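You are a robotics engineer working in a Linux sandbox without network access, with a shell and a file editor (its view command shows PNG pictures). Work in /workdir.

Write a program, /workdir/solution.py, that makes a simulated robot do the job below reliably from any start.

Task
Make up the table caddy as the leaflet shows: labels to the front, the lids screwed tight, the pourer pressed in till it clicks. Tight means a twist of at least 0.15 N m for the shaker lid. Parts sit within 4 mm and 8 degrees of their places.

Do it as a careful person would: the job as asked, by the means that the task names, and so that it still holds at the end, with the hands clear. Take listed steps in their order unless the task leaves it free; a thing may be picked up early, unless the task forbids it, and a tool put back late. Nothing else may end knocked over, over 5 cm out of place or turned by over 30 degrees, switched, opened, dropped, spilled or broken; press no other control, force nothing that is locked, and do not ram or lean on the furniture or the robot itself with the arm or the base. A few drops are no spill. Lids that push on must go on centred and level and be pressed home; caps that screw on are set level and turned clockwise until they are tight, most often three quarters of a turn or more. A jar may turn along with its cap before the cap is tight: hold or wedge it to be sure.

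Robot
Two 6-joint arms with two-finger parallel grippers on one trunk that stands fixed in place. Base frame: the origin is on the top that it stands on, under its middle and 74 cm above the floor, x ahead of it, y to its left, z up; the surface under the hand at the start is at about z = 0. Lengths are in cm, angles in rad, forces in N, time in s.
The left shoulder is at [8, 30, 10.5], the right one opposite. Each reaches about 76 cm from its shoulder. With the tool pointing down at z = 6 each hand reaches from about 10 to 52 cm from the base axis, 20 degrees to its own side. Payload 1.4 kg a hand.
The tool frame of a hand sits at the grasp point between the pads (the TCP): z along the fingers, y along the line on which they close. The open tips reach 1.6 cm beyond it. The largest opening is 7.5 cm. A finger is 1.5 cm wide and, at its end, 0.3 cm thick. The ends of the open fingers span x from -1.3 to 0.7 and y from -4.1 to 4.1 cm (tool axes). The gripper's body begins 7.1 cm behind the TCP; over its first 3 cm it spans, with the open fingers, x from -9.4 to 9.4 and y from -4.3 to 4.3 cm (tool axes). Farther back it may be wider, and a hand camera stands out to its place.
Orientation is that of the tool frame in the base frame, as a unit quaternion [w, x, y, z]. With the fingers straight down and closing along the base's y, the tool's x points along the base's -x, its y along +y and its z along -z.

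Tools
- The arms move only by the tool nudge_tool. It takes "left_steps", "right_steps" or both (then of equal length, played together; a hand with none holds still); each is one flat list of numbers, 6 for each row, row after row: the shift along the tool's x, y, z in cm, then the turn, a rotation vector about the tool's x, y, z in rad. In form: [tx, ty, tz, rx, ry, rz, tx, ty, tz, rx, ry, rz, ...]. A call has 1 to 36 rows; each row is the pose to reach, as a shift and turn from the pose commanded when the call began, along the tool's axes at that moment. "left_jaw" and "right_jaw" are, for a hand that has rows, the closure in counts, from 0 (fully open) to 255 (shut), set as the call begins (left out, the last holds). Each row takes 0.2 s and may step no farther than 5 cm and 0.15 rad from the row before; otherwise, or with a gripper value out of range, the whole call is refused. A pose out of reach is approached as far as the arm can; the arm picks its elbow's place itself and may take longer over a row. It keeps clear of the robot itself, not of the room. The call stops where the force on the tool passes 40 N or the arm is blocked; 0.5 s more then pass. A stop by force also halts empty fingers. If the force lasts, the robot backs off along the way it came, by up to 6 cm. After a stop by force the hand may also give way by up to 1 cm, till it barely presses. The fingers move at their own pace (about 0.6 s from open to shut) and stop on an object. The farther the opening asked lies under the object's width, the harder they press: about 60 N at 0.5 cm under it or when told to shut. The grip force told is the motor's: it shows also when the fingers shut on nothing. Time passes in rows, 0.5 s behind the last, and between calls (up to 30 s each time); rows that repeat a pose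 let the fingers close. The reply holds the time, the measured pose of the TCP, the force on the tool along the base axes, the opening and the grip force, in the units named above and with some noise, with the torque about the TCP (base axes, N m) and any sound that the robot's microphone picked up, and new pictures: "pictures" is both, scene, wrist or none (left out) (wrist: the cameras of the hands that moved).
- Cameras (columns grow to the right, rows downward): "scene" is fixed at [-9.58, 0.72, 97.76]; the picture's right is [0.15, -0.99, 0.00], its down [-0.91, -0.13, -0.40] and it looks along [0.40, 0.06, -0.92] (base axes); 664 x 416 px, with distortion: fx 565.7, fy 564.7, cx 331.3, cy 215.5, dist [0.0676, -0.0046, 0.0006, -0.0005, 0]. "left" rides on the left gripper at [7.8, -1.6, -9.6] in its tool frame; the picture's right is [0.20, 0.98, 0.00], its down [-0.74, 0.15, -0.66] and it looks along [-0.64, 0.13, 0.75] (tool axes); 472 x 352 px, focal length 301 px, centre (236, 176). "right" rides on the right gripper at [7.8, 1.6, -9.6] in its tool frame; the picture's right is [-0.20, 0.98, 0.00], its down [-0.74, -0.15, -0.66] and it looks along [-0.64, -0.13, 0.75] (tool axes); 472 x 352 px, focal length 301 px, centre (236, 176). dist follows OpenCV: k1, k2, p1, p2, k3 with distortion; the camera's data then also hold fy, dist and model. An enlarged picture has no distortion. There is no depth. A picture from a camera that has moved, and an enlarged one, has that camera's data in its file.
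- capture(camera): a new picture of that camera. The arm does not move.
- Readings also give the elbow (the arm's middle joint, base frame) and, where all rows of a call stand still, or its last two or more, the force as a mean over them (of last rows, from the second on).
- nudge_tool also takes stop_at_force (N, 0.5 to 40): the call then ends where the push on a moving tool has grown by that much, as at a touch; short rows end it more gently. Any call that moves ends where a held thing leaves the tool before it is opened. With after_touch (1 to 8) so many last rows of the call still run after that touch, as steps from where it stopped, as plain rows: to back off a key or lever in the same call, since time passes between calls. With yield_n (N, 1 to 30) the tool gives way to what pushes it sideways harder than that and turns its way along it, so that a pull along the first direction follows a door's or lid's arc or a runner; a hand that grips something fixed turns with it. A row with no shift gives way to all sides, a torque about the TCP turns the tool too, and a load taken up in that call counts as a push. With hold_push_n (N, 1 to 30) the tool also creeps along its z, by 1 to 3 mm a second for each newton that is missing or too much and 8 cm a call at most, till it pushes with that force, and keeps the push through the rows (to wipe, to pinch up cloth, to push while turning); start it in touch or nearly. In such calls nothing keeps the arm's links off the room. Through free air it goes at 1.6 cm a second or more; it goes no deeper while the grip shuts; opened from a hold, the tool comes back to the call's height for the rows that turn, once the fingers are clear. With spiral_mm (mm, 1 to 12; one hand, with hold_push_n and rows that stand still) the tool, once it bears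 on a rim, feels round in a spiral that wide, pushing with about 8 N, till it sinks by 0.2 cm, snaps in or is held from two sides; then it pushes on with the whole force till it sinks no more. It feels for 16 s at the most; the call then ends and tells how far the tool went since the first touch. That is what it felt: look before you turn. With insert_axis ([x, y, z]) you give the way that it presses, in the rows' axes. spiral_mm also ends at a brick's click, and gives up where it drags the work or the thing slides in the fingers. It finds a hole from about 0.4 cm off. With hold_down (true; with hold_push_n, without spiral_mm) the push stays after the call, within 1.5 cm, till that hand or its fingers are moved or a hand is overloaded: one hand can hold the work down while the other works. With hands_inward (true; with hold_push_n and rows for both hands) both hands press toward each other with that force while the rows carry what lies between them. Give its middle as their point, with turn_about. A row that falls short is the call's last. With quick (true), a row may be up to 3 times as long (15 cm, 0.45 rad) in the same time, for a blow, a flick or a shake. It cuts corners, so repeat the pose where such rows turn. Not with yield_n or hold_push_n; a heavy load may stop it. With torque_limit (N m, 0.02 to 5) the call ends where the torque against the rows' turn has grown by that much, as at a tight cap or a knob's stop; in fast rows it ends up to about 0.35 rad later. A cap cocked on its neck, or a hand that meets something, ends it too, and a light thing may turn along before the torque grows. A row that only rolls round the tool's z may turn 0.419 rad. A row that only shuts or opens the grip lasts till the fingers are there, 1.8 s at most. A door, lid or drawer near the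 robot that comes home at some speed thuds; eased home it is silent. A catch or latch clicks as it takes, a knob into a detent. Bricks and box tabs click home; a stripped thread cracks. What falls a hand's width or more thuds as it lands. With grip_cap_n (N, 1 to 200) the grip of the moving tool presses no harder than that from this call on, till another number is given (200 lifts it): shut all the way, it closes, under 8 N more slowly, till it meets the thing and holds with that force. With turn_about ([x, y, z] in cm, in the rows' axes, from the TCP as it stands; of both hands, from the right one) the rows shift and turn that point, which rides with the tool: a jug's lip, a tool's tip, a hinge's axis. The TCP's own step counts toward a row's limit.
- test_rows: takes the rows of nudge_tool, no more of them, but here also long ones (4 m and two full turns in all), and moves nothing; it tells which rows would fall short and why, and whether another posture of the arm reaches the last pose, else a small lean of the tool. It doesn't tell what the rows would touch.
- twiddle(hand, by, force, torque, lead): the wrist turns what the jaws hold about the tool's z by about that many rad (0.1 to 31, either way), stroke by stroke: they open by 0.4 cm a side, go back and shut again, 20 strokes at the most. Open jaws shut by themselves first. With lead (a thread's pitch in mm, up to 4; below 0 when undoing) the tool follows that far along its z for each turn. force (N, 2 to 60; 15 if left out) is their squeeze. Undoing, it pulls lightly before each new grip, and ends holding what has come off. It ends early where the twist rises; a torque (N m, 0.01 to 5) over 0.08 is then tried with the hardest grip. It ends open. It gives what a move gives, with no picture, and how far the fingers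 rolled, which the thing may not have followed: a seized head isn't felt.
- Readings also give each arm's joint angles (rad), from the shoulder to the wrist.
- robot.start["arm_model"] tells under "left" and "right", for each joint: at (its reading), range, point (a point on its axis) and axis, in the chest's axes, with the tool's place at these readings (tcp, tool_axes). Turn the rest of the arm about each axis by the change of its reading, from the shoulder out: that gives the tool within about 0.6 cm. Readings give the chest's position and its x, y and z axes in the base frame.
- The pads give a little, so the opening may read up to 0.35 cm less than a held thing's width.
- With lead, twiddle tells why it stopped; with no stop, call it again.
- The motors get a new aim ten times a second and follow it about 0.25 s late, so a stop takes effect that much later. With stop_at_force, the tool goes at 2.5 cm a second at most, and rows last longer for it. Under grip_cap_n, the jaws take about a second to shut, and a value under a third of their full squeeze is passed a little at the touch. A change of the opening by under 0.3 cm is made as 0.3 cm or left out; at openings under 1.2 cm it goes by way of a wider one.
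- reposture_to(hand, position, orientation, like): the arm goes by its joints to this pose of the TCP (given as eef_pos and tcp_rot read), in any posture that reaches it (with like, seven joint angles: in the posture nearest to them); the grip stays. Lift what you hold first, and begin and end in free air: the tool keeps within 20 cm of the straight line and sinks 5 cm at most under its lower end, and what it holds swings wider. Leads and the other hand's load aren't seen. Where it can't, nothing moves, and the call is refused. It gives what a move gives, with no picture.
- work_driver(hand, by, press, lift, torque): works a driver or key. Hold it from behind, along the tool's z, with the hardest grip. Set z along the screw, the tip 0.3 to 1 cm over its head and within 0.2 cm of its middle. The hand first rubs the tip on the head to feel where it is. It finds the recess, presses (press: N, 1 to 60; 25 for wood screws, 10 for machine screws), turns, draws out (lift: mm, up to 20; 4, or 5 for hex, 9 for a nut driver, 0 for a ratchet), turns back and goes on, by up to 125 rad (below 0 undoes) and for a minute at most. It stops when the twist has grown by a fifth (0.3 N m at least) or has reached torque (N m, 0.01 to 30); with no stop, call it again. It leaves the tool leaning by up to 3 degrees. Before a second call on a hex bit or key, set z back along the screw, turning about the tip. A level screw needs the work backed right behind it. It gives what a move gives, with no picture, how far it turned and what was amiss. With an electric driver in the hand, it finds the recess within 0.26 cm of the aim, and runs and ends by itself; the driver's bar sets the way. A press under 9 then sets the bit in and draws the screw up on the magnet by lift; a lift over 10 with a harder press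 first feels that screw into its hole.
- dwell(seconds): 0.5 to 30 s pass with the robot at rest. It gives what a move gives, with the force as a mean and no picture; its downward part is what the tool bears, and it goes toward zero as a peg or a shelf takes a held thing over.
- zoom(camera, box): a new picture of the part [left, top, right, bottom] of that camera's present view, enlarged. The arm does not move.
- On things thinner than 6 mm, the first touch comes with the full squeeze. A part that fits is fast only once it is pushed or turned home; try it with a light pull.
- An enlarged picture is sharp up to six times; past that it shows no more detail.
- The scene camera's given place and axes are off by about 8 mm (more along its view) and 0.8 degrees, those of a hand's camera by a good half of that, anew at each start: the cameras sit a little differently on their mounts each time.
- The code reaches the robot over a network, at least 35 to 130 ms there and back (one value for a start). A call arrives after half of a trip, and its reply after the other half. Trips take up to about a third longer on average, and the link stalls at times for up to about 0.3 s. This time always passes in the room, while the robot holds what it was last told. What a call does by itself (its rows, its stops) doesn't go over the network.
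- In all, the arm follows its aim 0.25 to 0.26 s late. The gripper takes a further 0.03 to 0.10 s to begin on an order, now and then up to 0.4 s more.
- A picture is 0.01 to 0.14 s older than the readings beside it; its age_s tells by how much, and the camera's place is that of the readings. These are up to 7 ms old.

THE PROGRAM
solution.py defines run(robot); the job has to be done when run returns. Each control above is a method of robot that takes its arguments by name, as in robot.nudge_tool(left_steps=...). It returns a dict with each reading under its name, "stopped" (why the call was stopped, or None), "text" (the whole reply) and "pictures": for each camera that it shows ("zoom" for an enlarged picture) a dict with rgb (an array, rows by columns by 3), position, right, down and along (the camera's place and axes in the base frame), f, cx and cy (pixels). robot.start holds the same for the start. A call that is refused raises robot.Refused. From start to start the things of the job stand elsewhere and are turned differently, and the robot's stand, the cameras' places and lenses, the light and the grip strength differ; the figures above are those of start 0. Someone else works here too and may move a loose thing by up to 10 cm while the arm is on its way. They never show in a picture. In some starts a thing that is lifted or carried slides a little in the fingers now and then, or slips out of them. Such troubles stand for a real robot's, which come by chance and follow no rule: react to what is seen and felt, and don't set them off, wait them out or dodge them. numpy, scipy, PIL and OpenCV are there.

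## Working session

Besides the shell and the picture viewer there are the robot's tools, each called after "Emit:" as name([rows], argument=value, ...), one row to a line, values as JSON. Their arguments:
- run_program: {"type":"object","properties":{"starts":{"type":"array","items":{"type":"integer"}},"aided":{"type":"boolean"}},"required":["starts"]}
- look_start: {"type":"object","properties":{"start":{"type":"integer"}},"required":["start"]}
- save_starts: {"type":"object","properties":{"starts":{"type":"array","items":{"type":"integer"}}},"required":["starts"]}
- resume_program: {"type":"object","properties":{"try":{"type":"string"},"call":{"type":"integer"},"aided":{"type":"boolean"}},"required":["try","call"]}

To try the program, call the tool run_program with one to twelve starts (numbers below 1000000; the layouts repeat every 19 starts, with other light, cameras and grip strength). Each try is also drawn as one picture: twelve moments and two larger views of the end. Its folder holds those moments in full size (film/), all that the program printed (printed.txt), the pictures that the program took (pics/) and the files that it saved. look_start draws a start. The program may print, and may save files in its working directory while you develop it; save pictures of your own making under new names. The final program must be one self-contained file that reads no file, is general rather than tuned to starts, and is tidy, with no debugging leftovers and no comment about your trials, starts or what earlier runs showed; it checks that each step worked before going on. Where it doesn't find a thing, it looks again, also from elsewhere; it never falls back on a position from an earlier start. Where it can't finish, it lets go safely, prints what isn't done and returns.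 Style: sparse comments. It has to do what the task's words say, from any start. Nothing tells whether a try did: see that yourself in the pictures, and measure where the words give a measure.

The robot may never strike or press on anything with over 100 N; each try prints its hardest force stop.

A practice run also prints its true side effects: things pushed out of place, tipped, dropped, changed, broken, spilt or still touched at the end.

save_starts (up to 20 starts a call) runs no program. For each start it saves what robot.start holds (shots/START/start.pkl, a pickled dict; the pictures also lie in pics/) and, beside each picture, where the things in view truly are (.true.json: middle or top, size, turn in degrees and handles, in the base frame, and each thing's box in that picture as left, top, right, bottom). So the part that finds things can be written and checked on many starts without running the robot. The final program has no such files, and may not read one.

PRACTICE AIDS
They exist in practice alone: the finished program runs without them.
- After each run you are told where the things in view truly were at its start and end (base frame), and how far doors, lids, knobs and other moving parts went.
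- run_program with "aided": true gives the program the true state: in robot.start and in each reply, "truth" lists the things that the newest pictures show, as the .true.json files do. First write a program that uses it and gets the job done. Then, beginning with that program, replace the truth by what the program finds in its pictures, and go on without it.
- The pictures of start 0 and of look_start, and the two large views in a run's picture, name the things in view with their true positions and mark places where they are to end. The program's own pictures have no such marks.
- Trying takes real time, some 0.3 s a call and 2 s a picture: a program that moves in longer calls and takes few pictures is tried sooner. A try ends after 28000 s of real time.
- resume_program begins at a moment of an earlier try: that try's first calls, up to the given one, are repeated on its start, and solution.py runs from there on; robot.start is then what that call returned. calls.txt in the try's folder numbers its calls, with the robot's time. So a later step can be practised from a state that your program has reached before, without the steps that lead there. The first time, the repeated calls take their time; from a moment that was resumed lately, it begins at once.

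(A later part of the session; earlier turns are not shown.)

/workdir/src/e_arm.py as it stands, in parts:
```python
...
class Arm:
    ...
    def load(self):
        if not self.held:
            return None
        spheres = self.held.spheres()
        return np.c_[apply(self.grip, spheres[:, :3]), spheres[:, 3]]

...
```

View /workdir/runs/046_start1006/film.png

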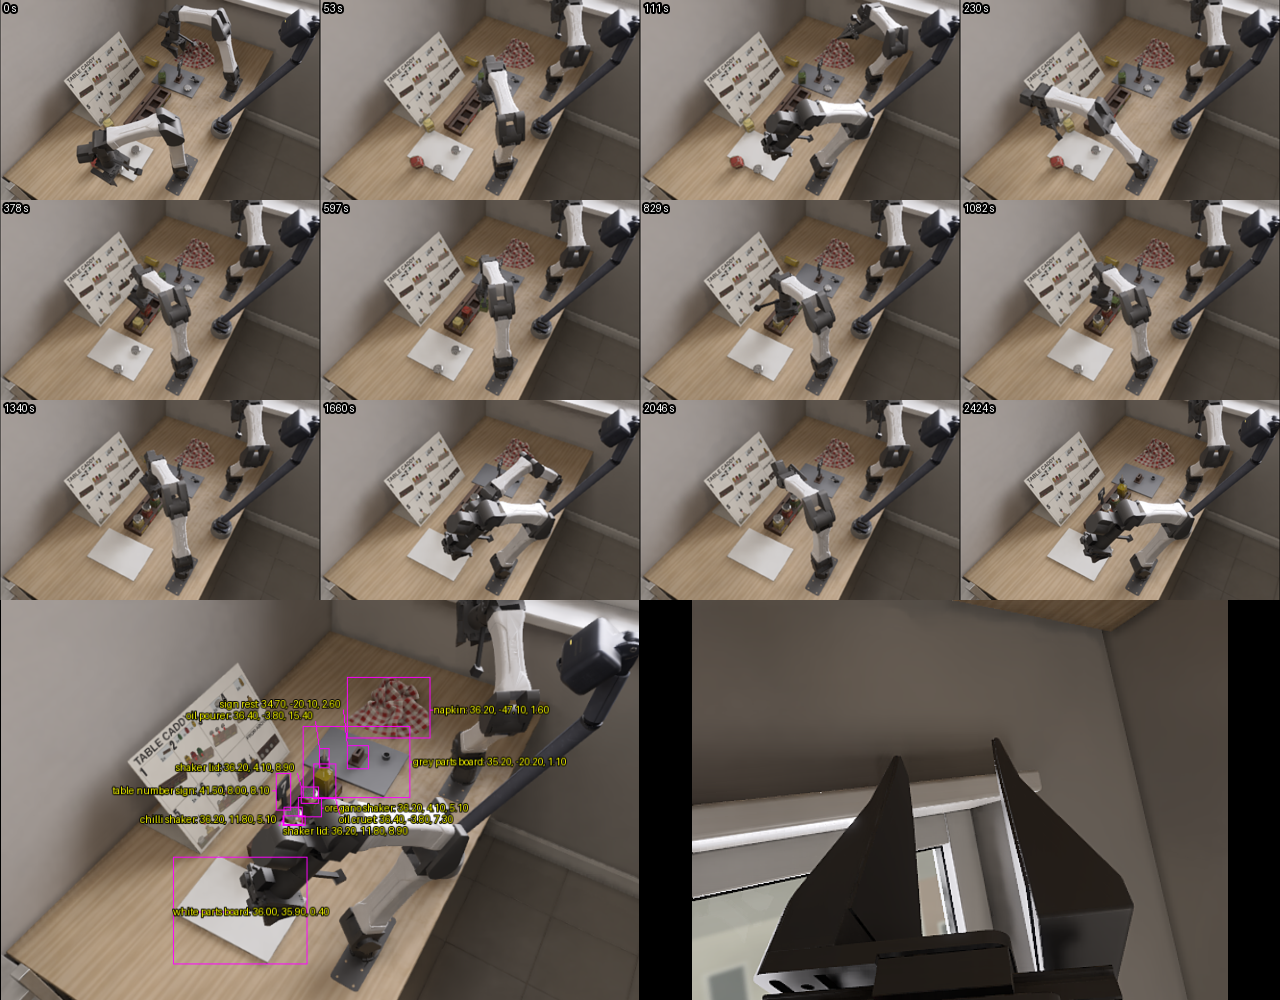

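```bash
cd /workdir
cat dev/off.py; ls runs/044_start73/pics | head -20; ls runs/044_start73/pics | wc -l; cat runs/044_start73/pics/0{10,12}*.json | head -c 1200; echo; cat src/g_sight.py
```

```text
# offline state: b=load(run,snap,call)
from common import *
from k_job import *
import builtins; builtins.say=lambda *a,**k:None; builtins.versus=lambda t:''
src=open('/workdir/dev/harness.py').read(); exec(src[:src.index('_run=run')].replace('def say','def _say'))
class R:
    Refused=RuntimeError
def load(run,snap,call=-1):
    r=R(); r.start=[x[2] for x in pickle.load(open(f'/workdir/runs/{run}/log.pkl','rb'))[:call+1 or None] if 'left_opening' in x[2]][-1]; return restore(Job,r,f'/workdir/runs/{snap}.pkl')
000_left.json
000_left.png
000_right.json
000_right.png
000_scene.json
000_scene.png
011_left.json
011_left.png
012_left.json
012_left.png
015_left.json
015_left.png
017_left.json
017_left.png
020_left.json
020_left.png
023_left.json
023_left.png
025_left.json
025_left.png
246
{"position": [14.11, 41.29, 40.0], "right": [0.6234, 0.1526, 0.7669], "down": [-0.5012, -0.6747, 0.5418], "along": [0.6001, -0.7221, -0.3441], "f": 300.9, "cx": 236.0, "cy": 176.0, "age_s": 0.019}
from f_calib import *  # BUILD


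# ---------------------------------------------------------------- finding things

LIKELY = 0.6


def ramp(x, zero, one):
    return np.clip((x - zero) / (one - zero), 0, 1)


def raw_tones(shot):
    """Greenness (which warm or cool light leaves alone), warmth and brightness, as logarithms."""
    L = np.log(shot.smooth + 4)
    return np.dstack([L @ np.float32([-0.6, 1, -0.4]), L[..., 0] - L[..., 2], L.mean(2)])


def usual_tone(shots):
    return np.median(np.concatenate([raw_tones(shot)[shot.covered == 0][::7] for shot in shots]), 0)


def pixels_per_cm(shot):
    return shot.f * max(-shot.T[2, 2], 0.5) / max(shot.eye[2] - 2, 8)


def cue(shot, name):
    """How much each pixel looks like the named thing, from 0 to 1."""
    if name not in shot.cache:
        green, warm, light = np.moveaxis(raw_tones(shot) - shot.arm.tint, 2, 0)
        bright = light - np.median(light[shot.covered == 0][::7])
        neutral = ramp(np.abs(green), 0.06, 0.035)
        plain = neutral * ramp(warm, 0.1, -0.08)
        if name == "cheese":
            like = ramp(green, 0.03, 0.06) * ramp(green, 0.22, 0.17) * ramp(light, -1, -0.4)
            like *= ramp(warm - green, -0.05, 0.03) * ramp(warm, 0.85, 0.65)
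        elif name == "chilli":
            like = ramp(green, -0.09, -0.17)
        elif name == "oregano":
            mirroring = ramp(warm - green, 0.32, 0.22) * ramp(light, -0.35, -0.6)
            like = ramp(green, 0.04, 0.1) * np.maximum(ramp(warm - green, 0.06, -0.02), mirroring)
        elif name == "oil":
            like = ramp(green, 0.05, 0.15) * ramp(warm - 2 * green, 0, 0.15) * ramp(light, 0.1, -0.25)
        elif name in ("lid", "holes"):
            n = 2 * int(0.22 * pixels_per_cm(shot)) + 3
            dark = [cv2.morphologyEx(bright, cv2.MORPH_BLACKHAT, np.uint8(line))
                    for line in (np.ones((1, n)), np.ones((n, 1)), np.eye(n), np.eye(n)[::-1])]
            marks = ramp(np.min(dark, 0), 0.025, 0.12) * neutral
            if name == "lid":
                marks = np.maximum(marks, ramp(np.median(dark, 0), 0.05, 0.2) * plain)
            like = ramp(cv2.GaussianBlur(marks, (0, 0), 0.3 * pixels_per_cm(shot)), 0.04, 0.2)
        elif name == "hollow":
            like = plain * (1 - cue(shot, "holes")) * (0.9 - 0.7 * cv2.blur(plain, (int(8 * pixels_per_cm(shot)),) * 2))
        elif name == "bright":
            like = ramp(bright, -0.3, 0.5)
        else:
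            like = plain * ramp(bright, -0.2, -0.55)
        shot.cache[name] = like.astype(np.float16)
    return shot.cache[name]


def votes(name, shots, points, size):
    """How much the shots agree that a blob of the named look lies at each point."""
    total, count = np.zeros(len(points)), np.zeros(len(points))
    for shot in shots:
        open_, sigma = (shot.covered == 0).astype(np.float32), 0.5 * size * pixels_per_cm(shot)
        Q = apply(inv(shot.T), points)
        uv = shot.pixels(Q)
        inside = shot.open_at(uv) & (Q[:, 2] > 3)
        total += inside * shot.at(cv2.GaussianBlur(cue(shot, name) * open_, (0, 0), sigma), uv)
        count += inside * shot.at(cv2.GaussianBlur(open_, (0, 0), sigma), uv)
    return total / (count + 0.7)


def colour_scores(name, kind, poses, shot):
    """For many poses at once: how much of the thing's coloured part shows its colour, and how much is in view."""
    M = inv(shot.T) @ poses
    Q, normals = apply(M, kind.skin[:, :3]), kind.skin[:, 3:] @ np.swapaxes(M[:, :3, :3], 1, 2)
    uv = shot.pixels(Q)
    area = np.maximum(-(unit(Q) * normals).sum(-1), 0) * shot.open_at(uv) * (Q[..., 2] > 3)
    below, above = ("hollow", "holes") if kind is LID else (name, name)
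    like = np.where(kind.skin[:, 5] < 0, shot.at(cue(shot, below), uv), shot.at(cue(shot, above), uv))
    return (area * like).sum(1), area.sum(1)


def appraise(name, kind, poses, shots):
    """Evidence for each of many like poses, from colour and from rough edges."""
    edges = np.sum([edge_scores(kind.shape, poses, shot, max(1, round(0.2 * pixels_per_cm(shot))), 80)
                    for shot in shots], 0)
    colour = np.sum([colour_scores(name, kind, poses, shot) for shot in shots], 0)
    return 2 * edges[0] / (edges[1] + 20) + (0.3 if kind is LID else 1) * colour[0] / (colour[1] + 2)


def in_view(shots, p):
    return [shot for shot in shots if apply(inv(shot.T), p)[2] > 3 and shot.open_at(shot.project(p))]


def spread(thing, T, frame, *sigmas):
    """Information that holds a thing at T, given how far it may shift and turn along the axes of a frame."""
    A = adjoint(inv(frame) @ T)
    return A.T @ stiffness(*sigmas) @ A + np.diag([0] * 5 + [1e5 * thing.kind.round])


def on_table(thing, T, slide, lift, tilt, turn):
    return spread(thing, T, shift(apply(T, thing.kind.heart)), slide, slide, lift, tilt, tilt, turn)


def coloured(thing, fit, shots):
    views = fit.views or [fit.T] * len(shots)
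    scores = [colour_scores(thing.name, thing.kind, T[None], shot) for T, shot in zip(views, shots)]
    score, amount = np.sum(scores, 0)[:, 0]
    fit.colour = score / (amount + 1)
    return fit


def merit(fit):
    return fit.score / (fit.amount + 15) + 0.25 * fit.colour - 0.12 * fit.afloat


def sure(fit):
    return merit(fit) > 0.76 and fit.support > 0.58 and fit.amount > 200


def plausible(thing, fit, looks):
    """Whether so many close looks bear a fit out: glass by its contents' colour, other things by their edges."""
    if thing.name in PRINT:
        return fit.colour > min(0.12 * looks, 0.3) and merit(fit) > min(0.36 + 0.08 * looks, LIKELY)
    return fit.support > min(0.44 + 0.08 * looks, 0.62)


def track(thing, T, shot, prior):
    """The best fit near T to one close picture. It is tried from several sides, as glass shows each edge twice."""
    shape, scale = thing.kind.shape, shot.scale(apply(T, thing.kind.middle))
    draws = np.random.default_rng(0).normal(size=(1500, 6)) * np.linspace(0, 1.3, 1500)[:, None] ** 0.5
    poses = T @ twist(draws @ np.linalg.inv(np.linalg.cholesky(prior)))
    score, amount = edge_scores(shape, poses, shot, max(1, round(0.08 * scale)))
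    marks = shot.project(apply(poses, shape.P[::len(shape.P) // 4])).reshape(len(poses), -1)
    starts = poses[[0] + distinct(marks, score / (amount + 15), 0.4 * scale, 7)]
    widths = np.geomspace(max(0.14 * scale, 2), max(0.04 * scale, 1), 4)

    def worth(fit):
        away = untwist(inv(T) @ fit.T)
        return fit.score / (fit.amount + 15) - 0.004 * away @ prior @ away

    best = max((fit_edges(shape, start, [shot], prior, widths, anchor=T, owner=thing) for start in starts), key=worth)
    return fit_edges(shape, best.T, [shot], prior, widths[[2, 3, 3]], anchor=T, owner=thing)


def fuse(thing, T, shots, floors=()):
    """Joins the fits to several close pictures, each of whose cameras may be a little off."""
    fits = [track(thing, T, shot, on_table(thing, T, 0.4, 0.3, 0.06, 0.1)) for shot in shots]
    doubt = np.linalg.inv(on_table(thing, T, 0.2, 0.2, 0.01, 0.01))
    weights = [fit.support ** 2 * np.linalg.inv(np.linalg.inv(fit.info + np.eye(6)) + doubt) for fit in fits]
    pull = sum(weight @ untwist(inv(T) @ fit.T) for weight, fit in zip(weights, fits))
    T = T @ twist(np.linalg.solve(sum(weights) + 1e-3 * np.eye(6), pull))
    level = thing.kind.seated(T, floors) if floors else None
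    score, amount = np.sum([(fit.score, fit.amount) for fit in fits], 0)
    return coloured(thing, Fit(T if level is None else level, score, amount, views=[fit.T for fit in fits]), shots)


def refit(thing, T, shots, room):
    """Fits a loose thing to all the shots at once, and seats it level if it nearly is."""
    shape, widths = thing.kind.shape, (6, 4, 3, 2, 1.4, 1)
    fit = fit_edges(shape, T, shots, on_table(thing, T, 1, 0.25, 0.1, 0.3), widths, 0.12, owner=thing)
    T = thing.kind.seated(fit.T, room.floors(apply(fit.T, thing.kind.middle)))
    if T is not None:
        seated = fit_edges(shape, T, shots, on_table(thing, T, 1, 0.08, 0.001, 0.3), widths, 0.12, owner=thing)
        fit = seated if seated.support > fit.support - 0.03 else fit
    fit.afloat = thing.fallen and not room.bears(thing, fit.T)
    return coloured(thing, fit, shots)


def examine(thing, spot, shots, room):
    """The best fits among all the ways in which the thing may rest with its coloured part near a spot."""
    kind, steps, starts, scores = thing.kind, np.arange(-2 - thing.fallen, 3 + thing.fallen) * 0.6, [], []
    for R, lift in thing.rests:
        floors, low = room.floors(spot + R @ (kind.middle - kind.heart)), (kind.corners @ R[2]).min() - lift
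        floors = floors[:1] if 0.1 < abs(R[2, 2]) < 0.99 else floors
        perches = spot[2] - kind.heart @ R[2] + low + np.array([-0.6, 0, 0.6])
        offsets = grid(steps, steps, np.r_[floors, perches if perches[1] > POCKET_FLOOR + 1.2 else []] - low)
        poses = pose(R, offsets + (spot - R @ kind.heart) * (1, 1, 0))
        score = appraise(thing.name, kind, poses, shots)
        starts.append(poses[score.argmax()])
        scores.append(score.max())
    starts = np.array(starts)
    picked = set(np.argsort(scores)[-2:]) | set(distinct(starts[:, :3, 2], scores, 0.25, 5))
    return sorted((refit(thing, starts[i], shots, room) for i in picked), key=merit, reverse=True)


def neck_support(thing, fit, shots):
    """How clearly a jar's neck shows where the fit puts it: this tells the two ends of a lying jar apart."""
    fixed = stiffness(0.01, 0.01, 0.01, 0.001, 0.001, 0.001)
    necks = [fit_edges(thing.kind.neck, T, [shot], fixed, [max(1, 0.04 * shot.scale(T[:3, 3]))], owner=thing)
             for T, shot in zip(fit.views, shots)]
    return (3 + sum(neck.score for neck in necks)) / (10 + sum(neck.amount for neck in necks))


def make_out(thing, shots, room):
    """The best fit to close pictures of a thing that is about where it was thought to be."""
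    kind, fits = thing.kind, examine(thing, thing.heart, shots, room)
    starts = [fits[i].T for i in distinct(np.array([f.T[:3, 2] for f in fits]), [merit(f) for f in fits], 0.15, 2)]
    if abs(starts[0][2, 2]) < 0.3:
        heart = apply(starts[0], kind.heart)
        starts.append(shift(heart) @ spin(2, np.pi) @ shift(-heart) @ starts[0])
    fits = [fuse(thing, T, shots, room.floors(apply(T, kind.middle))) for T in starts + [thing.T]]
    return max(fits, key=lambda fit: merit(fit) + (0.4 * neck_support(thing, fit, shots) if thing.name in PRINT else 0))


def search(thing, shots, area, room, ruled_out=()):
    """Fits at the likeliest free places within an area (x0, y0, x1, y1), the best first."""
    kind, fits = thing.kind, []
    heights = np.unique([np.round((kind.heart - kind.corners) @ R[2] + lift + 0.4).max() for R, lift in thing.rests])
    low = grid(np.arange(area[0], area[2], 0.7), np.arange(area[1], area[3], 0.7), heights)
    high = apply(room["caddy"].T, grid(np.arange(-6, 6, 0.7), np.arange(-17, 17, 0.7), heights[-1] + np.arange(1, 14)))
    within = ((high[:, :2] > area[:2]) & (high[:, :2] < area[2:])).all(1)
    high = high[within & (room.gap(high, thing) < heights[-1] + 1)]
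    for points, count in ((low, 4 if thing.name in PRINT else 9), (high, 3)):
        fresh = np.all([norm(points - spot, axis=1) > 3 for spot in ruled_out], 0)
        points = points[fresh & (room.gap(points, thing) > 0.9)]
        if not len(points) or any(map(sure, fits)):
            continue
        vote = votes(thing.name, shots, points, kind.blob) - 0.6 * votes(thing.name, shots, points, 3.5 * kind.blob)
        for i in distinct(points, vote, 3.5, count):
            nearest = sorted(in_view(shots, points[i]), key=lambda shot: -shot.scale(points[i]))
            if vote[i] > max(0.06, 0.4 * vote.max()) and nearest and not any(map(sure, fits)):
                fit = examine(thing, points[i], nearest[:5], room)[0]
                if room.gap(apply(fit.T, kind.heart[None]), thing) > 0.5:
                    fits.append(fit)
    return sorted(fits, key=merit, reverse=True)


def word_match(thing, T, shot):
    """How well the front of a jar at T shows its word; None if that side is not in good view."""
    width, height, ink = PRINT[thing.name]
    ys, zs = np.arange(1.9, -1.91, -0.05), thing.kind.label + np.arange(1.1, -1.11, -0.05)
    P = apply(T, grid(zs, ys, [-2.33])[:, ::-1])
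    uv, way = shot.project(P), shot.eye - P.mean(0)
    plain = shot.open_at(uv[::9]) & shot.clear(P[::9], thing)
    if -unit(way) @ T[:3, 0] < 0.3 or shot.f / norm(way) < 12 or plain.mean() < 0.9:
        return None
    canvas, size = np.zeros((120, 600), np.uint8), (round(20 * width), round(20 * height))
    cv2.putText(canvas, thing.name.upper(), (20, 90), cv2.FONT_HERSHEY_SIMPLEX, 2.5, 255, 9)
    x, y, w, h = cv2.boundingRect(canvas)
    word = cv2.resize(np.float32(canvas[y:y + h, x:x + w]), size, interpolation=cv2.INTER_AREA)
    word = cv2.GaussianBlur(np.pad(word, ((4, 4), (1, 1))), (0, 0), 1.2)
    patch = ink * np.log(shot.sample(shot.smooth, uv.reshape(len(zs), len(ys), 2)).mean(2) + 10)
    patch, word = (cv2.GaussianBlur(a, (0, 0), 0.8) - cv2.GaussianBlur(a, (0, 0), 4) for a in (patch, word))
    return float(cv2.matchTemplate(patch, word, cv2.TM_CCOEFF_NORMED).max())


def read_sides(thing, views, shots):
    """For each side of a jar, the best match with its word; NaN for a side not yet seen."""
    marks = [[word_match(thing, T @ turn, shot) for T, shot in zip(views, shots)] for turn in thing.kind.symmetries]
    return np.array([max((mark for mark in side if mark is not None), default=np.nan) for side in marks])


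def find_large(kind, shots, places, count):
    """Fits of a large thing that stands on the table at one of the places (x, y, turn)."""
    poses = pose(rot(2, places[:, 2]), places * (1, 1, 0))
    score, amount = np.sum([edge_scores(kind.shape, poses, shot, 4, 90) for shot in shots], 0)
    fits = [fit_edges(kind.shape, poses[i], shots, stiffness(2, 2, 0.03, 0.002, 0.002, 0.1), (6, 4, 3, 2, 1.4, 1), 0.1)
            for i in distinct(places, score / (amount + 100), 3.0, count)]
    return sorted(fits, key=lambda fit: -fit.score / (fit.amount + 100))cat: 'runs/044_start73/pics/010*.json': No such file or directory
```

```bash
cd /workdir && cat src/h_bench.py
```

```text
from g_sight import *  # BUILD


# ---------------------------------------------------------------- getting to know the table

PARTS = [("oil", CRUET), ("oregano", SHAKER), ("chilli", SHAKER), ("cheese", SHAKER), ("lid", LID), ("lid", LID),
         ("lid", LID), ("sign", SIGN), ("pourer", POURER)]


class Bench:
    """The two arms and what they have found out."""

    def __init__(self, robot):
        self.robot, self.room = robot, Room()
        self.arms = [Arm(robot, side, self.room) for side in SIDES]
        self.arms[0].other, self.arms[1].other = self.arms[::-1]
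        self.caddy = self.calibration = None
        self.shots, self.awake = [], False

    def use(self, arm):
        if not arm.other.held:
            arm.other.park()
        return arm

    def wake(self, _attempt):
        """Calibrates the arms and finds all things, keeping high over the table till then."""
        self.room.things, self.shots = [], []
        self.room.unknown = [slab((14, -75, 0), (70, 75, 16)),
                             slab((0, -75, 0), (20, 75, 32), T=shift((43, 0, 0)) @ spin(1, np.pi / 6))]
        for arm in self.arms:
            arm.errors, arm.margin = ERROR_MEAN.copy(), 2.5
            arm.rise()
            arm.jaws(0)
        for arm in self.arms:
            arm.park()
        self.search_caddy()
        for arm in self.arms:
            self.study_caddy(self.use(arm), 5)
            arm.tint = usual_tone([shot for shot in self.shots if shot.arm is arm])
            self.survey(arm, 6)
        self.take_stock()
        self.room.unknown = []
        for arm in self.arms[::-1]:
            self.study_caddy(self.use(arm), 4)
            arm.margin = 1.3
        self.shots, self.awake = [], True

    def search_caddy(self):
        for y, arm in itertools.product((0, 12, -12), self.arms):
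            points = grid((27, 43), y + np.arange(-24, 25, 6), (3,))
            eyes, seen = self.use(arm).sights(points)
            arm.take_stance(3 * seen.mean(1) + unit(eyes - points.mean(0))[:, 2])
            fit = find_caddy(arm.look())
            if fit.support > 0.68 and fit.amount > 200:
                self.caddy = self.room.add(Thing("caddy", CADDY, fit.T))
                self.calibration = Calibration(self.arms, self.caddy)
                self.calibration.add(self.sight_caddy(arm)[0], fit)
                self.calibration.update()
                x, y = self.caddy.T[:2, 3]
                return self.room.fence(x + 36, y + 63, y - 76)
        raise Trouble("the caddy is not to be seen")

    def sight_caddy(self, arm):
        shot = screen_off(arm.look(), [thing for thing in self.room.things if thing is not self.caddy])
        self.shots.append(shot)
        return shot, lock_on_caddy(shot, self.caddy.T, 0.16 if self.calibration.good(arm) < 3 else 0.04)

    def study_caddy(self, arm, count):
        """Looks at the caddy from postures unlike those so far."""
        points = apply(self.caddy.T, grid((-5, 5), (-14, -5, 5, 14), (3,)))
        tried, goal = [q for q, *_ in self.calibration.sightings[arm]], self.calibration.good(arm) + count
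        for _ in range(2 * count):
            eyes, seen = arm.sights(points)
            far = norm(eyes - points.mean(0), axis=1)
            unlike = (arm.postures[:, None] - (tried or [arm.q])) * (1.5, 1, 1, 1.5, 1.5, 0.6)
            novelty = norm(unlike, axis=2).min(1)
            i = arm.take_stance(novelty - 0.03 * far - 10 * np.maximum(0.75 - seen.mean(1), 0) - (far > 42)
                                - ((eyes[:, 2] - 3) / far < 0.5))
            tried.append(arm.postures[i])
            if self.calibration.add(*self.sight_caddy(arm)):
                self.calibration.update()
            if self.calibration.good(arm) >= goal:
                return
        raise Trouble(f"the {arm.side} arm could not be calibrated")

    # ------------------------------------------------------------ the parts

    def survey(self, arm, count, area=None):
        """Looks over an arm's side of the table, or an area (x0, y0, x1, y1), from where it has been seen least."""
        near, far = sorted(self.caddy.T[1, 3] + arm.sign * np.array([6, 53]))
        x0, y0, x1, y1 = (16, near, 61, far) if area is None else area
        points = grid(np.linspace(x0, x1, 9), np.linspace(y0, y1, 9), (2, 11))
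        self.use(arm).jaws(0)
        for _ in range(count):
            eyes, seen = arm.sights(points)
            cover = sum((shot.open_at(shot.project(points)) & (norm(points - shot.eye, axis=1) < 50)
                         for shot in self.shots), np.zeros(len(points)))
            worth = (seen * ramp(norm(eyes[:, None] - points, axis=2), 70, 35)) @ 0.45 ** cover / (0.45 ** cover).sum()
            novelty = np.min([norm(eyes - shot.eye, axis=1) for shot in self.shots[-4:]] or [eyes[:, 0]], 0)
            arm.take_stance(4 * worth + 0.03 * np.minimum(novelty, 15))
            self.shots.append(arm.look())

    def take_stock(self):
        for shot in self.shots:
            shot.T = shot.arm.tool(shot.q, shot.way) @ shot.arm.mount()
        x, y = self.caddy.T[:2, 3]
        places = grid(np.arange(x + 16, x + 36), np.arange(y - 30, y + 30), np.arange(-2, 3) * 0.05)
        self.room.add(Thing("leaflet", LEAFLET, find_large(LEAFLET, self.shots, places, 4)[0].T))
        boards = []
        for sign in (1, -1):
            places = grid(np.arange(x - 7, x + 7, 0.7), y + sign * np.arange(21, 36, 0.7), np.arange(-4, 5) * 0.05)
            boards.append(self.room.add(Thing("board", BOARD, find_large(BOARD, self.shots, places, 3)[0].T)))
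        top = grid((-9, 0, 9), (-5, 5), [1])
        grey = min(boards, key=lambda board: votes("bright", self.shots, apply(board.T, top), 2).mean())
        self.room.add(Thing("cup", CUP, grey.T @ shift(CUP_ON_BOARD)))
        for name, kind in PARTS:
            thing = Thing(name, kind, np.eye(4))
            self.seek(thing, (11, y - 52, x + 24, y + 52))
            self.room.add(thing)
            if kind is SIGN and thing.T[2, 2] > 0.9:
                thing.faced = True
                self.room.add(Thing("rest", REST, thing.T @ shift((0, 0, -0.5))))

    def seek(self, thing, area):
        """Finds a thing in the latest pictures, and takes more where they don't show it."""
        last_seen, ruled_out = thing.T, []
        for _ in range(4):
            shots = [screen_off(shot, self.room.things) for shot in self.shots]
            fits = search(thing, shots, area, self.room, ruled_out)
            say("   seek", thing.name, *("%.2f %.2f %.0f %.2f %s" % (merit(fit), fit.support, fit.amount, fit.colour, fit.T[:3, 3].round()) for fit in fits[:3]))  # DEBUG
            for fit in [fit for fit in fits if merit(fit) > 0.5][:3]:
                thing.T, thing.faced = fit.T, False
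                if sure(fit) or self.measure(thing):
                    return
                ruled_out.append(apply(fit.T, thing.kind.heart))
            thing.T, thing.fallen, area = last_seen, True, self.room.area
            for arm in self.arms:
                self.survey(arm, 2)
        raise Trouble(f"the {thing.name} is not to be found")

    def come_near(self, thing, earlier, unread):
        """Gives a free arm, brought to see a thing from a new side, best toward the unread faces' normals."""
        points, merits = thing.bounds, {}
        for arm in [arm for arm in self.arms if not arm.held]:
            eyes, seen = arm.sights(np.r_[points, (points + thing.middle) / 2])
            far, way = norm(eyes - thing.middle, axis=1), unit(eyes - thing.middle)
            novelty = np.min([norm(way - unit(shot.eye - thing.middle), axis=1) for shot in earlier] or [far], 0)
            merits[arm] = (4 * seen.mean(1) - 0.04 * np.abs(far - 20) + 1.5 * np.minimum(novelty, 0.9)
                           - 2 * np.abs(way[:, 2] - 0.7) + sum(ramp(way @ n, 0.33, 0.5) for n in unread))
        arm = max(merits, key=lambda arm: np.sort(merits[arm])[-20] + 0.02 * arm.sign * thing.middle[1])
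        others = screen_off(arm.lens, self.room.things)

        def in_sight(i):
            others.T = arm.cameras[1][i]
            return 4 * others.clear((points + thing.middle) / 2 + 0.3 * UP, thing).mean()

        self.use(arm).take_stance(merits[arm], in_sight)
        return arm

    def close_up(self, thing, earlier, unread=(), also=None):
        points = thing.bounds
        more = also.corners if also else 2 * thing.heart - points if abs(thing.T[2, 2]) < 0.3 else points
        return screen_off(self.come_near(thing, earlier, unread).look(np.r_[points, more]), self.room.things)

    def measure(self, thing, label=False):
        """Looks at a thing from two sides or more, if need be till its label's side is known; tells if it is there."""
        shots, unread = [], ()
        for _ in range(6):
            shots.append(self.close_up(thing, shots, unread))
            fit = make_out(thing, shots, self.room)
            say("   measure", thing.name, len(shots), "%.2f %.2f %.0f %.2f" % (merit(fit), fit.support, fit.amount, fit.colour), shot=shots[-1], fits=[(thing, fit.T)])  # DEBUG
            if not plausible(thing, fit, len(shots)) or self.room.taken(thing, fit.T):
                return False
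            thing.move_to(fit.T)
            if label and not thing.faced:
                unread = self.read_label(thing, fit, shots)
            if len(shots) > 1 and merit(fit) > LIKELY + 0.05 and (thing.faced or not len(unread)):
                break
        return True

    def inspect(self, thing):
        for _ in range(3):
            if self.measure(thing, thing.name in PRINT):
                return
            self.relocate(thing)
        raise Trouble(f"the {thing.name} cannot be made out")

    def read_label(self, thing, fit, shots):
        """Turns a jar's frame to its label, if that can be told; gives the sides that may still be looked at."""
        marks = read_sides(thing, [thing.alike(T) for T in fit.views], shots)
        say("   marks", marks)  # DEBUG
        blank = marks < 0.58
        if np.nan_to_num(marks).max() > 0.68 or (blank.sum() == 3 and len(shots) > 2):
            thing.T, thing.faced = thing.T @ spin(2, np.pi / 2 * np.nan_to_num(marks, nan=0.6).argmax()), True
        normals = -(thing.T[:3, :3] @ rot(2, np.arange(4) * np.pi / 2))[:, :, 0]
        return normals[(~blank | blank.all()) & (normals[:, 2] > -0.5)]

    def relocate(self, thing):
        """Looks round for a thing that is not where it was, keeping above wherever it may be."""
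        self.shots, (x, y, _) = [], thing.middle
        for arm in self.arms:
            arm.rise()
        self.room.unknown = [slab((x - 14, y - 14, 0), (x + 14, y + 14, thing.kind.height + CADDY_TOP))]
        area = np.clip((x - 15, y - 15, x + 15, y + 15), self.room.area[:2] * 2, self.room.area[2:] * 2)
        try:
            self.survey(self.arms[int(y < 0)], 4, area)
            self.seek(thing, area)
        finally:
            self.room.unknown = []

    def check_caddy(self):
        """Looks where the caddy stands now. If two looks agree that it has moved, what is in it goes along."""
        points, moves = apply(self.caddy.T, grid((-5, 5), (-16, -6, 6, 16), (3,))), []
        for arm in self.arms[::-1 if points[:, 1].mean() < 0 else 1] * 3:
            self.use(arm).jaws(0)
            eyes, seen = arm.sights(points)
            way = unit(eyes - points.mean(0))
            strange = np.min([norm(arm.postures - q, axis=1) for q, *_ in self.calibration.sightings[arm]], 0)
            arm.take_stance(3 * seen.mean(1) + way[:, 2] - 0.5 * way[:, 0] - 5 * strange + arm.random.random(len(eyes)))
            shot = screen_off(arm.look(), [thing for thing in self.room.things if thing is not self.caddy])
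            fit = lock_on_caddy(shot, self.caddy.T, 0.04)
            fit = fit if fit.support > 0.7 else find_caddy(shot)
            say("  caddy at %.2f %.0f" % (fit.support, fit.amount), fit.T[:3, 3] - self.caddy.T[:3, 3], shot=shot, fits=[(self.caddy, fit.T)])  # DEBUG
            if fit.support < 0.62 or fit.amount < 120:
                continue
            move = pose(rot(2, np.arctan2(fit.T[1, 0], fit.T[0, 0])), fit.T[:3, 3] * (1, 1, 0)) @ inv(self.caddy.T)
            if norm(apply(move, points) - points, axis=1).max() < 0.4:
                return
            for earlier in moves:
                if norm(apply(move, points) - apply(earlier, points), axis=1).max() < 0.7:
                    for thing in [thing for thing in self.room.things if self.in_caddy(thing)]:
                        thing.T = between(earlier, move, [0.5])[0] @ thing.T
                    return
            moves.append(move)
        raise Trouble("the caddy is not to be seen")

    def in_caddy(self, thing):
        return (np.abs(apply(inv(self.caddy.T), thing.middle)[:2]) < CADDY.solids[0].half[:2]).all()
```

```bash
cd /workdir && sed -n 88,285p src/b_vision.py
```

```text
# ---------------------------------------------------------------- pictures

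class Shot:
    """A picture, the pose of its camera, and what is known to stand in its way."""

    def __init__(self, picture, T):
        self.rgb, self.T = np.asarray(picture["rgb"]), T
        self.f, self.c = float(picture["f"]), np.array([picture["cx"], picture["cy"]]) - 0.5
        self.size = np.array(self.rgb.shape[1::-1])
        self.smooth = cv2.GaussianBlur(self.rgb.astype(np.float32), (0, 0), 0.7)
        self.covered = np.zeros(self.rgb.shape[:2], np.uint8)
        self.screens, self.cache = [], {}

    @property
    def eye(self):
        return self.T[:3, 3]

    def pixels(self, Q):
        return Q[..., :2] / np.maximum(Q[..., 2:], 0.5) * self.f + self.c

    def project(self, P):
        return self.pixels(apply(inv(self.T), P))

    def scale(self, p):
        """Pixels per cm at a point."""
        return self.f / norm(self.eye - p)

    def at(self, image, uv):
        i = np.clip(np.rint(uv), 0, self.size - 1).astype(int)
        return image[i[..., 1], i[..., 0]]

    def sample(self, image, uv):
        uv = uv.astype(np.float32)
        return cv2.remap(image, uv[..., 0], uv[..., 1], cv2.INTER_LINEAR, borderMode=cv2.BORDER_REPLICATE)

    def open_at(self, uv):
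        return ((uv > 2) & (uv < self.size - 3)).all(-1) & (self.at(self.covered, uv) == 0)

    def cover(self, corners, grow):
        """Marks the outline of a convex body, given in the camera's frame, as hidden."""
        corners = corners[corners[:, 2] > 0.5]
        hull = cv2.convexHull(np.clip(self.pixels(corners), -9000, 9000).astype(np.int32))
        cv2.fillConvexPoly(self.covered, hull, 1)
        cv2.polylines(self.covered, [hull], True, 1, max(1, int(2 * grow * self.f)))

    def clear(self, P, but=None):
        free = np.ones(len(P), bool)
        for owner, T, faces in self.screens:
            if owner is not but:
                free &= ~hidden(apply(inv(T), P), apply(inv(T), self.eye), faces, 0.0)
        return free

    def edge_maps(self, blur):
        """For twelve directions, how clearly an edge runs across them near each pixel, up to 127."""
        if "edges" not in self.cache:
            image = np.log(self.smooth + 20)
            gx, gy = cv2.Sobel(image, -1, 1, 0) / 8, cv2.Sobel(image, -1, 0, 1) / 8
            xx, xy, yy = (gx * gx).sum(2), (gx * gy).sum(2), (gy * gy).sum(2)
            maps = []
            for c, s in zip(np.cos(np.arange(12) * np.pi / 12).tolist(), np.sin(np.arange(12) * np.pi / 12).tolist()):
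                energy = np.maximum(c * c * xx + 2 * c * s * xy + s * s * yy, 0)
                clarity = np.sqrt(energy) / (np.sqrt(energy) + 0.04) * (energy / (xx + yy + 1e-9)) ** 3
                maps.append(np.uint8(np.rint(127 * clarity)))
            self.cache["edges"] = maps
        if blur not in self.cache:
            disc = cv2.getStructuringElement(cv2.MORPH_ELLIPSE, (2 * blur + 1,) * 2)
            maps = np.array([cv2.GaussianBlur(cv2.dilate(m, disc), (0, 0), blur) for m in self.cache["edges"]])
            self.cache[blur] = (maps.view(np.int8) - np.int8(np.rint(0.8 * maps.mean(0)))) * (self.covered == 0)
        return self.cache[blur]

    def edges_across(self, uv, normal, reach):
        """Offsets and strengths of the edges met along each normal."""
        steps = np.arange(-reach - 1, reach + 1.01, 0.5)
        line = uv[:, None] + normal[:, None] * steps[:, None]
        along = (normal[:, ::-1] * (-1, 1))[:, None]
        profile = sum(self.sample(self.smooth, line + k * along) for k in (-2, -1, 0, 1, 2)) / 5
        slope = norm(profile[:, 2:] - profile[:, :-2], axis=2)
        a, b, c = slope[:, :-2], slope[:, 1:-1], slope[:, 2:]
        peak = (b >= a) & (b > c)
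        contrast = peak * b / (profile[:, 2:-2].mean(2) + 20)
        return steps[2:-2] + peak * 0.25 * (a - c) / np.minimum(a - 2 * b + c, -1e-9), contrast / (contrast + 0.04)


def image_normals(Q, D):
    t = unit(D[..., :2] * Q[..., 2:] - Q[..., :2] * D[..., 2:])
    return t[..., ::-1] * (-1, 1)


def edge_scores(shape, poses, shot, blur, most=120):
    """For many poses at once: the summed agreement with the picture's edges, and the amount in view."""
    maps, M = shot.edge_maps(blur), inv(shot.T) @ poses
    eyes = inv(M)[:, :3, 3]
    index = shape.seen(eyes.mean(0)) if eyes.std(0).max() < 6 else np.flatnonzero(shape.crease)
    total = shape.weight[index].sum()
    index = index[::len(index) // most + 1]
    weight = shape.weight[index] * total / max(shape.weight[index].sum(), 1e-9)
    score, amount = [], []
    for part in np.array_split(M, len(M) // 2000 + 1):
        Q = apply(part, shape.P[index])
        uv, n = shot.pixels(Q), image_normals(Q, shape.D[index] @ np.swapaxes(part[:, :3, :3], 1, 2))
        w = shot.open_at(uv) * (Q[..., 2] > 1) * weight
        i = np.clip(np.rint(uv), 0, shot.size - 1).astype(int)
        way = np.rint(np.arctan2(n[..., 1], n[..., 0]) * 12 / np.pi).astype(int) % 12
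        score.append((maps[way, i[..., 1], i[..., 0]] * w).sum(1) / 127)
        amount.append(w.sum(1))
    return np.concatenate(score), np.concatenate(amount)


@dataclass
class Fit:
    T: np.ndarray
    score: float = 0.0
    amount: float = 0.0
    info: np.ndarray = field(default_factory=lambda: np.zeros((6, 6)))
    colour: float = 0.0
    afloat: bool = False  # nothing known would keep the thing in this pose
    views: list = ()  # the pose as each picture alone shows it

    @property
    def support(self):
        return self.score / max(self.amount, 1e-9)


def stiffness(*sigmas):
    return np.diag(1.0 / np.square(sigmas))


def fit_edges(shape, T, shots, prior, widths=(4, 3, 2, 1.4, 1, 0.8), play=0.0, anchor=None, owner=None):
    """Draws a shape's pose onto the edges in the shots.

    prior is the information that holds it to the anchor pose. Each shot may be off sideways by about play,
    and in scale to match.
    """
    anchor, play = T if anchor is None else anchor, max(play, 1e-4)
    size = 6 + 3 * len(shots)
    slips, result = np.zeros(size - 6), Fit(T)
    hold = np.zeros((size, size))
    hold[:6, :6] = prior
    hold[6:, 6:] = stiffness(*np.ravel([[play * s.scale(T[:3, 3])] * 2 + [play / 4] for s in shots]))
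    for width in widths:
        rows = []
        for k, shot in enumerate(shots):
            M = inv(shot.T) @ T
            index = shape.seen(inv(M)[:3, 3])
            Q = apply(M, shape.P[index])
            spread = shot.pixels(Q) - shot.pixels(apply(M, shape.P.mean(0)))
            uv = shot.pixels(Q) + slips[3 * k:3 * k + 2] + slips[3 * k + 2] * spread
            keep = shot.open_at(uv) & (Q[:, 2] > 1) & shot.clear(apply(T, shape.P[index]), owner)
            if keep.sum() < 4:
                continue
            index, Q, uv = index[keep], Q[keep], uv[keep]
            n = image_normals(Q, shape.D[index] @ M[:3, :3].T)
            g = (shot.f / Q[:, 2:] * np.c_[n, -(n * Q[:, :2]).sum(1) / Q[:, 2]]) @ M[:3, :3]
            J = np.zeros((len(n), size))
            J[:, :6] = np.c_[g, np.cross(shape.P[index], g)]
            J[:, 6 + 3 * k:9 + 3 * k] = np.c_[n, (n * spread[keep]).sum(1)]
            rows.append((J, *shot.edges_across(uv, n, int(3 * width) + 1), shape.weight[index]))
        if not rows:
            return Fit(T)
        J, offset, strength, weight = (np.concatenate(part) for part in zip(*rows))
        away, x = np.r_[untwist(inv(anchor) @ T), slips], np.zeros(size)
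        for _ in range(4):
            w = strength * np.exp(-0.5 * ((offset - (J @ x)[:, None]) / width) ** 2)
            best = w.argmax(1)[:, None]
            w, miss = np.take_along_axis(w, best, 1)[:, 0], np.take_along_axis(offset, best, 1)[:, 0]
            H = J.T @ (J * (weight * w * w)[:, None]) / width ** 2
            x = np.linalg.solve(H + hold, J.T @ (weight * w * w * miss) / width ** 2 - hold @ away)
        T, slips = T @ twist(x[:6]), slips + x[6:]
        result = Fit(T, float(weight @ w), float(weight.sum()), H[:6, :6])
    return result


def sweep(shape, T, shot, reach):
    """Poses of the shape, near T, that suit a shot whose camera may point wrongly by up to reach (rad)."""
    centre = apply(inv(shot.T) @ T, shape.P.mean(0))
    aim = twist(np.r_[0, 0, 0, unit(np.cross(UP, centre)) * np.arccos(unit(centre)[2])])
    poses, step = T[None], 5 / shot.f
    for blur, turns, rolls, depths in ((3, np.arange(-reach, reach + step, step), (-0.07, 0, 0.07), (0,)),
                                       (1, np.arange(-3, 4) * 0.4 * step, (-0.03, 0, 0.03), (-1, 0, 1))):
        moves = shot.T @ aim @ twist(grid([0], [0], depths, turns, turns, rolls)) @ inv(shot.T @ aim)
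        picked = []
        for start in poses:
            tried = moves @ start
            picked += list(tried[distinct(tried[:, :3, 3], edge_scores(shape, tried, shot, blur)[0], 1.0,
                                          4 if len(poses) == 1 else 1)])
        poses = np.array(picked)
    return poses


def distinct(points, scores, gap, count):
    """Indices of the best-scoring points that lie at least gap apart."""
    scores, out = np.array(scores, float), []
    while len(out) < count and np.isfinite(scores).any():
        out.append(int(np.nanargmax(scores)))
        scores[norm(points - points[out[-1]], axis=1) < gap] = -np.inf
    return out
```

```bash
cd /workdir && head -14 runs/044_start73/calls.txt; python - <<'E'
import pickle
log=pickle.load(open('/workdir/runs/044_start73/log.pkl','rb'))
print([(i,l[0]) for i,l in enumerate(log[:30]) if l[0] in('capture','zoom')], sum(l[0] in('capture','zoom') for l in log))
print(log[8][2]['text'][:600])
E
sed -n 280,346p src/e_arm.py
```

```text
1 2.8 s nudge_tool
2 4.5 s nudge_tool
3 6.9 s nudge_tool
4 8.7 s nudge_tool
5 11.7 s nudge_tool
6 14.7 s nudge_tool
7 19.8 s nudge_tool
8 19.8 s capture
9 21.1 s capture
10 27.2 s nudge_tool
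11 27.3 s capture
12 31.4 s nudge_tool
13 31.5 s capture
14 34.8 s nudge_tool
[(8, 'capture'), (9, 'capture'), (11, 'capture'), (13, 'capture'), (15, 'capture'), (17, 'capture'), (19, 'capture'), (22, 'capture'), (24, 'capture'), (26, 'capture'), (28, 'capture')] 120
taken
            self.play(np.concatenate([self.trace(a, b, 2.0, 0.1)[1:] for a, b in zip(Q, Q[1:])]))

    def park(self):
        rests = np.array([[turn * self.sign, -0.55, 0.05, -0.25, 0.0, 0.0] for turn in (0.9, 0.6, 0.3, 0.0)])
        if np.abs(self.q - rests).max(1).min() > 0.05:
            self.travel(rests[np.argmax(self.gaps(rests) > 2.5)])

    # ------------------------------------------------------------ seeing

    def blinds(self):
        """Convex pieces of the hand, in its camera's frame."""
        return [apply(inv(self.mount()), piece) for piece in finger_corners(self.opening)]

    def look(self, around=None):
        """A picture from the hand camera, enlarged round the given points."""
        half, centre = self.lens.size / 2, None
        if around is not None:
            uv = np.clip(self.lens.pixels(apply(inv(self.tool() @ self.mount()), around)), 0, self.lens.size)
            half = half * np.clip(((uv.max(0) - uv.min(0) + 24) / self.lens.size).max(), 0.2, 1)
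            centre = np.clip((uv.max(0) + uv.min(0)) / 2, half, self.lens.size - half)
        if half[0] < 0.45 * self.lens.size[0]:
            box = np.r_[np.ceil(centre - half), np.floor(centre + half)].tolist()
            picture = self.robot.zoom(camera=self.side, box=box)["pictures"]["zoom"]
        else:
            picture = self.robot.capture(camera=self.side)["pictures"][self.side]
        shot = Shot(picture, None)
        shot.arm, shot.way = self, self.way
        shot.q = backward(inv(self.foot) @ picture_pose(picture) @ inv(self.seat))
        shot.T = self.tool(shot.q, shot.way) @ self.mount()
        for piece in self.blinds():
            shot.cover(piece, 0.008 * self.margin ** 2)
        return shot

    def stances(self):
        """Many postures from which the camera looks down on the table."""
        Q = self.random.uniform((-1.7, -0.9, -1.0, -1.9, -1.25, -1.9), (1.7, 1.3, 1.1, -0.12, 1.25, 1.9), (160000, 6))
        T = np.concatenate([self.foot @ forward(part)[0] for part in np.split(Q, 16)])
        x, y, z = T[:, :3, 3].T
        keep = (z > 6) & (z < 38) & (x > 10) & (x < 56) & (y * self.sign > -20) & (T[:, 2, 2] < -0.35)
        return Q[keep & ((T @ self.seat)[:, 2, 2] < -0.25)]

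    def sights(self, points):
        """For each stance: the camera's place, and which of the points are in its picture."""
        if self.cameras[0] is not self.errors:
            self.cameras = self.errors, self.tool(self.postures) @ self.mount()
        self.lens.covered[:] = 0
        for piece in self.blinds():
            self.lens.cover(piece, 0.04)
        self.lens.covered[:8], self.lens.covered[:, :8], self.lens.covered[:, -8:] = 1, 1, 1
        Q = apply(inv(self.cameras[1]), points)
        return self.cameras[1][:, :3, 3], self.lens.open_at(self.lens.pixels(Q)) & (Q[..., 2] > 4)

    def take_stance(self, merit, bonus=None):
        """Goes to the free stance of most merit; bonus(i) may add to that of the best few."""
        merit = merit - 0.04 * norm(self.postures - self.q, axis=1)
        best = np.argsort(-merit)[:1500]
        best = best[self.gaps(self.postures[best], load=self.load()) > self.margin + 0.5]
        if self.held:
            best = best[(self.tool(self.postures[best]) @ self.grip)[:, 2, 2] > min(0.7, self.held.T[2, 2] - 0.2)]
        best = best[:40]
        if bonus:
            best = best[np.argsort([-merit[i] - bonus(i) for i in best])]
        for i in best[:4]:
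            if self.route(self.postures[i]):
                self.travel(self.postures[i])
                return i
        raise Trouble(f"the {self.side} arm finds no place to look from")
```

```bash
cd /workdir && sed -i 's/pictures=pics(s.n))/pictures=pics(s.n+3))/' dev/replay.py && export OMP_NUM_THREADS=1; time python dev/replay.py 044_start73 330 trace 2>&1 | cut -c1-170
```

```text
1 nudge_tool held 34 peak 82 rss 159 max 224 send < play < rise < wake < persist < make_up < run < <module>
9 capture held 36 peak 100 rss 187 max 229 look < sight_caddy < search_caddy < wake < persist < make_up < run < <module>
setback: 'left'
shape differs at 12 left_steps
calls 12 of 657 worst diff 0.0000 cpu 3 max MB 229
real	0m8.299s
user	0m7.746s
sys	0m0.399s
```

```bash
cd /workdir && ls runs/044_start73/pics/*.png | head -24 | xargs -n1 basename | tr '\n' ' '
```

```text
000_left.png 000_right.png 000_scene.png 011_left.png 012_left.png 015_left.png 017_left.png 020_left.png 023_left.png 025_left.png 030_left.png 032_left.png 035_left.png 037_left.png 040_left.png 043_left.png 047_right.png 049_right.png 052_right.png 055_right.png 057_right.png 061_right.png 064_right.png 068_right.png 
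```

```bash
cd /workdir && python - <<'E'
s=open('dev/replay.py').read()
a=s.index('def pics(n):'); b=s.index('rss=lambda')
s=s[:a]+'''FILES=sorted(glob.glob(f'/workdir/runs/{run}/pics/*.json'),key=lambda f:int(os.path.basename(f).split('_')[0]))[3:]
def pics(name):
    if name not in('capture','zoom'): return {}
    f=FILES.pop(0); d=json.load(open(f)); d['rgb']=cv2.imread(f[:-4]+'png')[...,::-1].copy(); return {f.split('_')[-1][:-5]:d}
'''+s[b:]
s=s.replace('pics(s.n+3)','pics(name)')
open('dev/replay.py','w').write(s)
E
export OMP_NUM_THREADS=1; time python dev/replay.py 044_start73 330 trace 2>&1 | cut -c1-170
```

```text
1 nudge_tool held 34 peak 82 rss 159 max 224 send < play < rise < wake < persist < make_up < run < <module>
9 capture held 36 peak 100 rss 187 max 229 look < sight_caddy < search_caddy < wake < persist < make_up < run < <module>
21 nudge_tool held 91 peak 270 rss 232 max 422 send < play < travel < take_stance < survey < wake < persist < make_up
23 nudge_tool held 93 peak 275 rss 234 max 422 send < play < travel < take_stance < survey < wake < persist < make_up
25 nudge_tool held 96 peak 278 rss 236 max 424 send < play < travel < take_stance < survey < wake < persist < make_up
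27 nudge_tool held 99 peak 280 rss 239 max 426 send < play < travel < take_stance < survey < wake < persist < make_up
29 nudge_tool held 101 peak 283 rss 241 max 429 send < play < travel < take_stance < survey < wake < persist < make_up
31 nudge_tool held 104 peak 286 rss 246 max 431 send < play < travel < take_stance < survey < wake < persist < make_up
45 nudge_tool held 152 peak 331 rss 297 max 485 send < play < travel < take_stance < survey < wake < persist < make_up
47 nudge_tool held 155 peak 336 rss 298 max 485 send < play < travel < take_stance < survey < wake < persist < make_up
49 nudge_tool held 157 peak 339 rss 301 max 487 send < play < travel < take_stance < survey < wake < persist < make_up
50 nudge_tool held 157 peak 157 rss 301 max 487 send < play < travel < take_stance < survey < wake < persist < make_up
52 nudge_tool held 160 peak 341 rss 303 max 489 send < play < travel < take_stance < survey < wake < persist < make_up
54 nudge_tool held 163 peak 344 rss 304 max 492 send < play < travel < take_stance < survey < wake < persist < make_up
56 nudge_tool held 165 peak 347 rss 307 max 494 send < play < travel < take_stance < survey < wake < persist < make_up
81 nudge_tool held 41 peak 416 rss 558 max 558 send < play < travel < take_stance < come_near < close_up < measure < inspect
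100 nudge_tool held 40 peak 40 rss 397 max 558 send < play < settle < feed < pocket < persist < make_up < run
150 nudge_tool held 40 peak 40 rss 397 max 558 send < play < settle < lower < feed < pocket < persist < make_up
167 nudge_tool held 38 peak 95 rss 397 max 558 send < jaws < grasp < fetch < pocket < persist < make_up < run
200 capture held 38 peak 38 rss 397 max 558 look < glance < grasp < fetch < pocket < persist < make_up < run
250 nudge_tool held 46 peak 46 rss 397 max 558 send < play < settle < grasp < fetch < cap < persist < make_up
300 nudge_tool held 38 peak 38 rss 397 max 558 send < play < screw < cap < persist < make_up < run < <module>
calls 330 of 657 worst diff 0.0000 cpu 243 max MB 558
real	4m10.735s
user	4m5.644s
sys	0m2.029s
```

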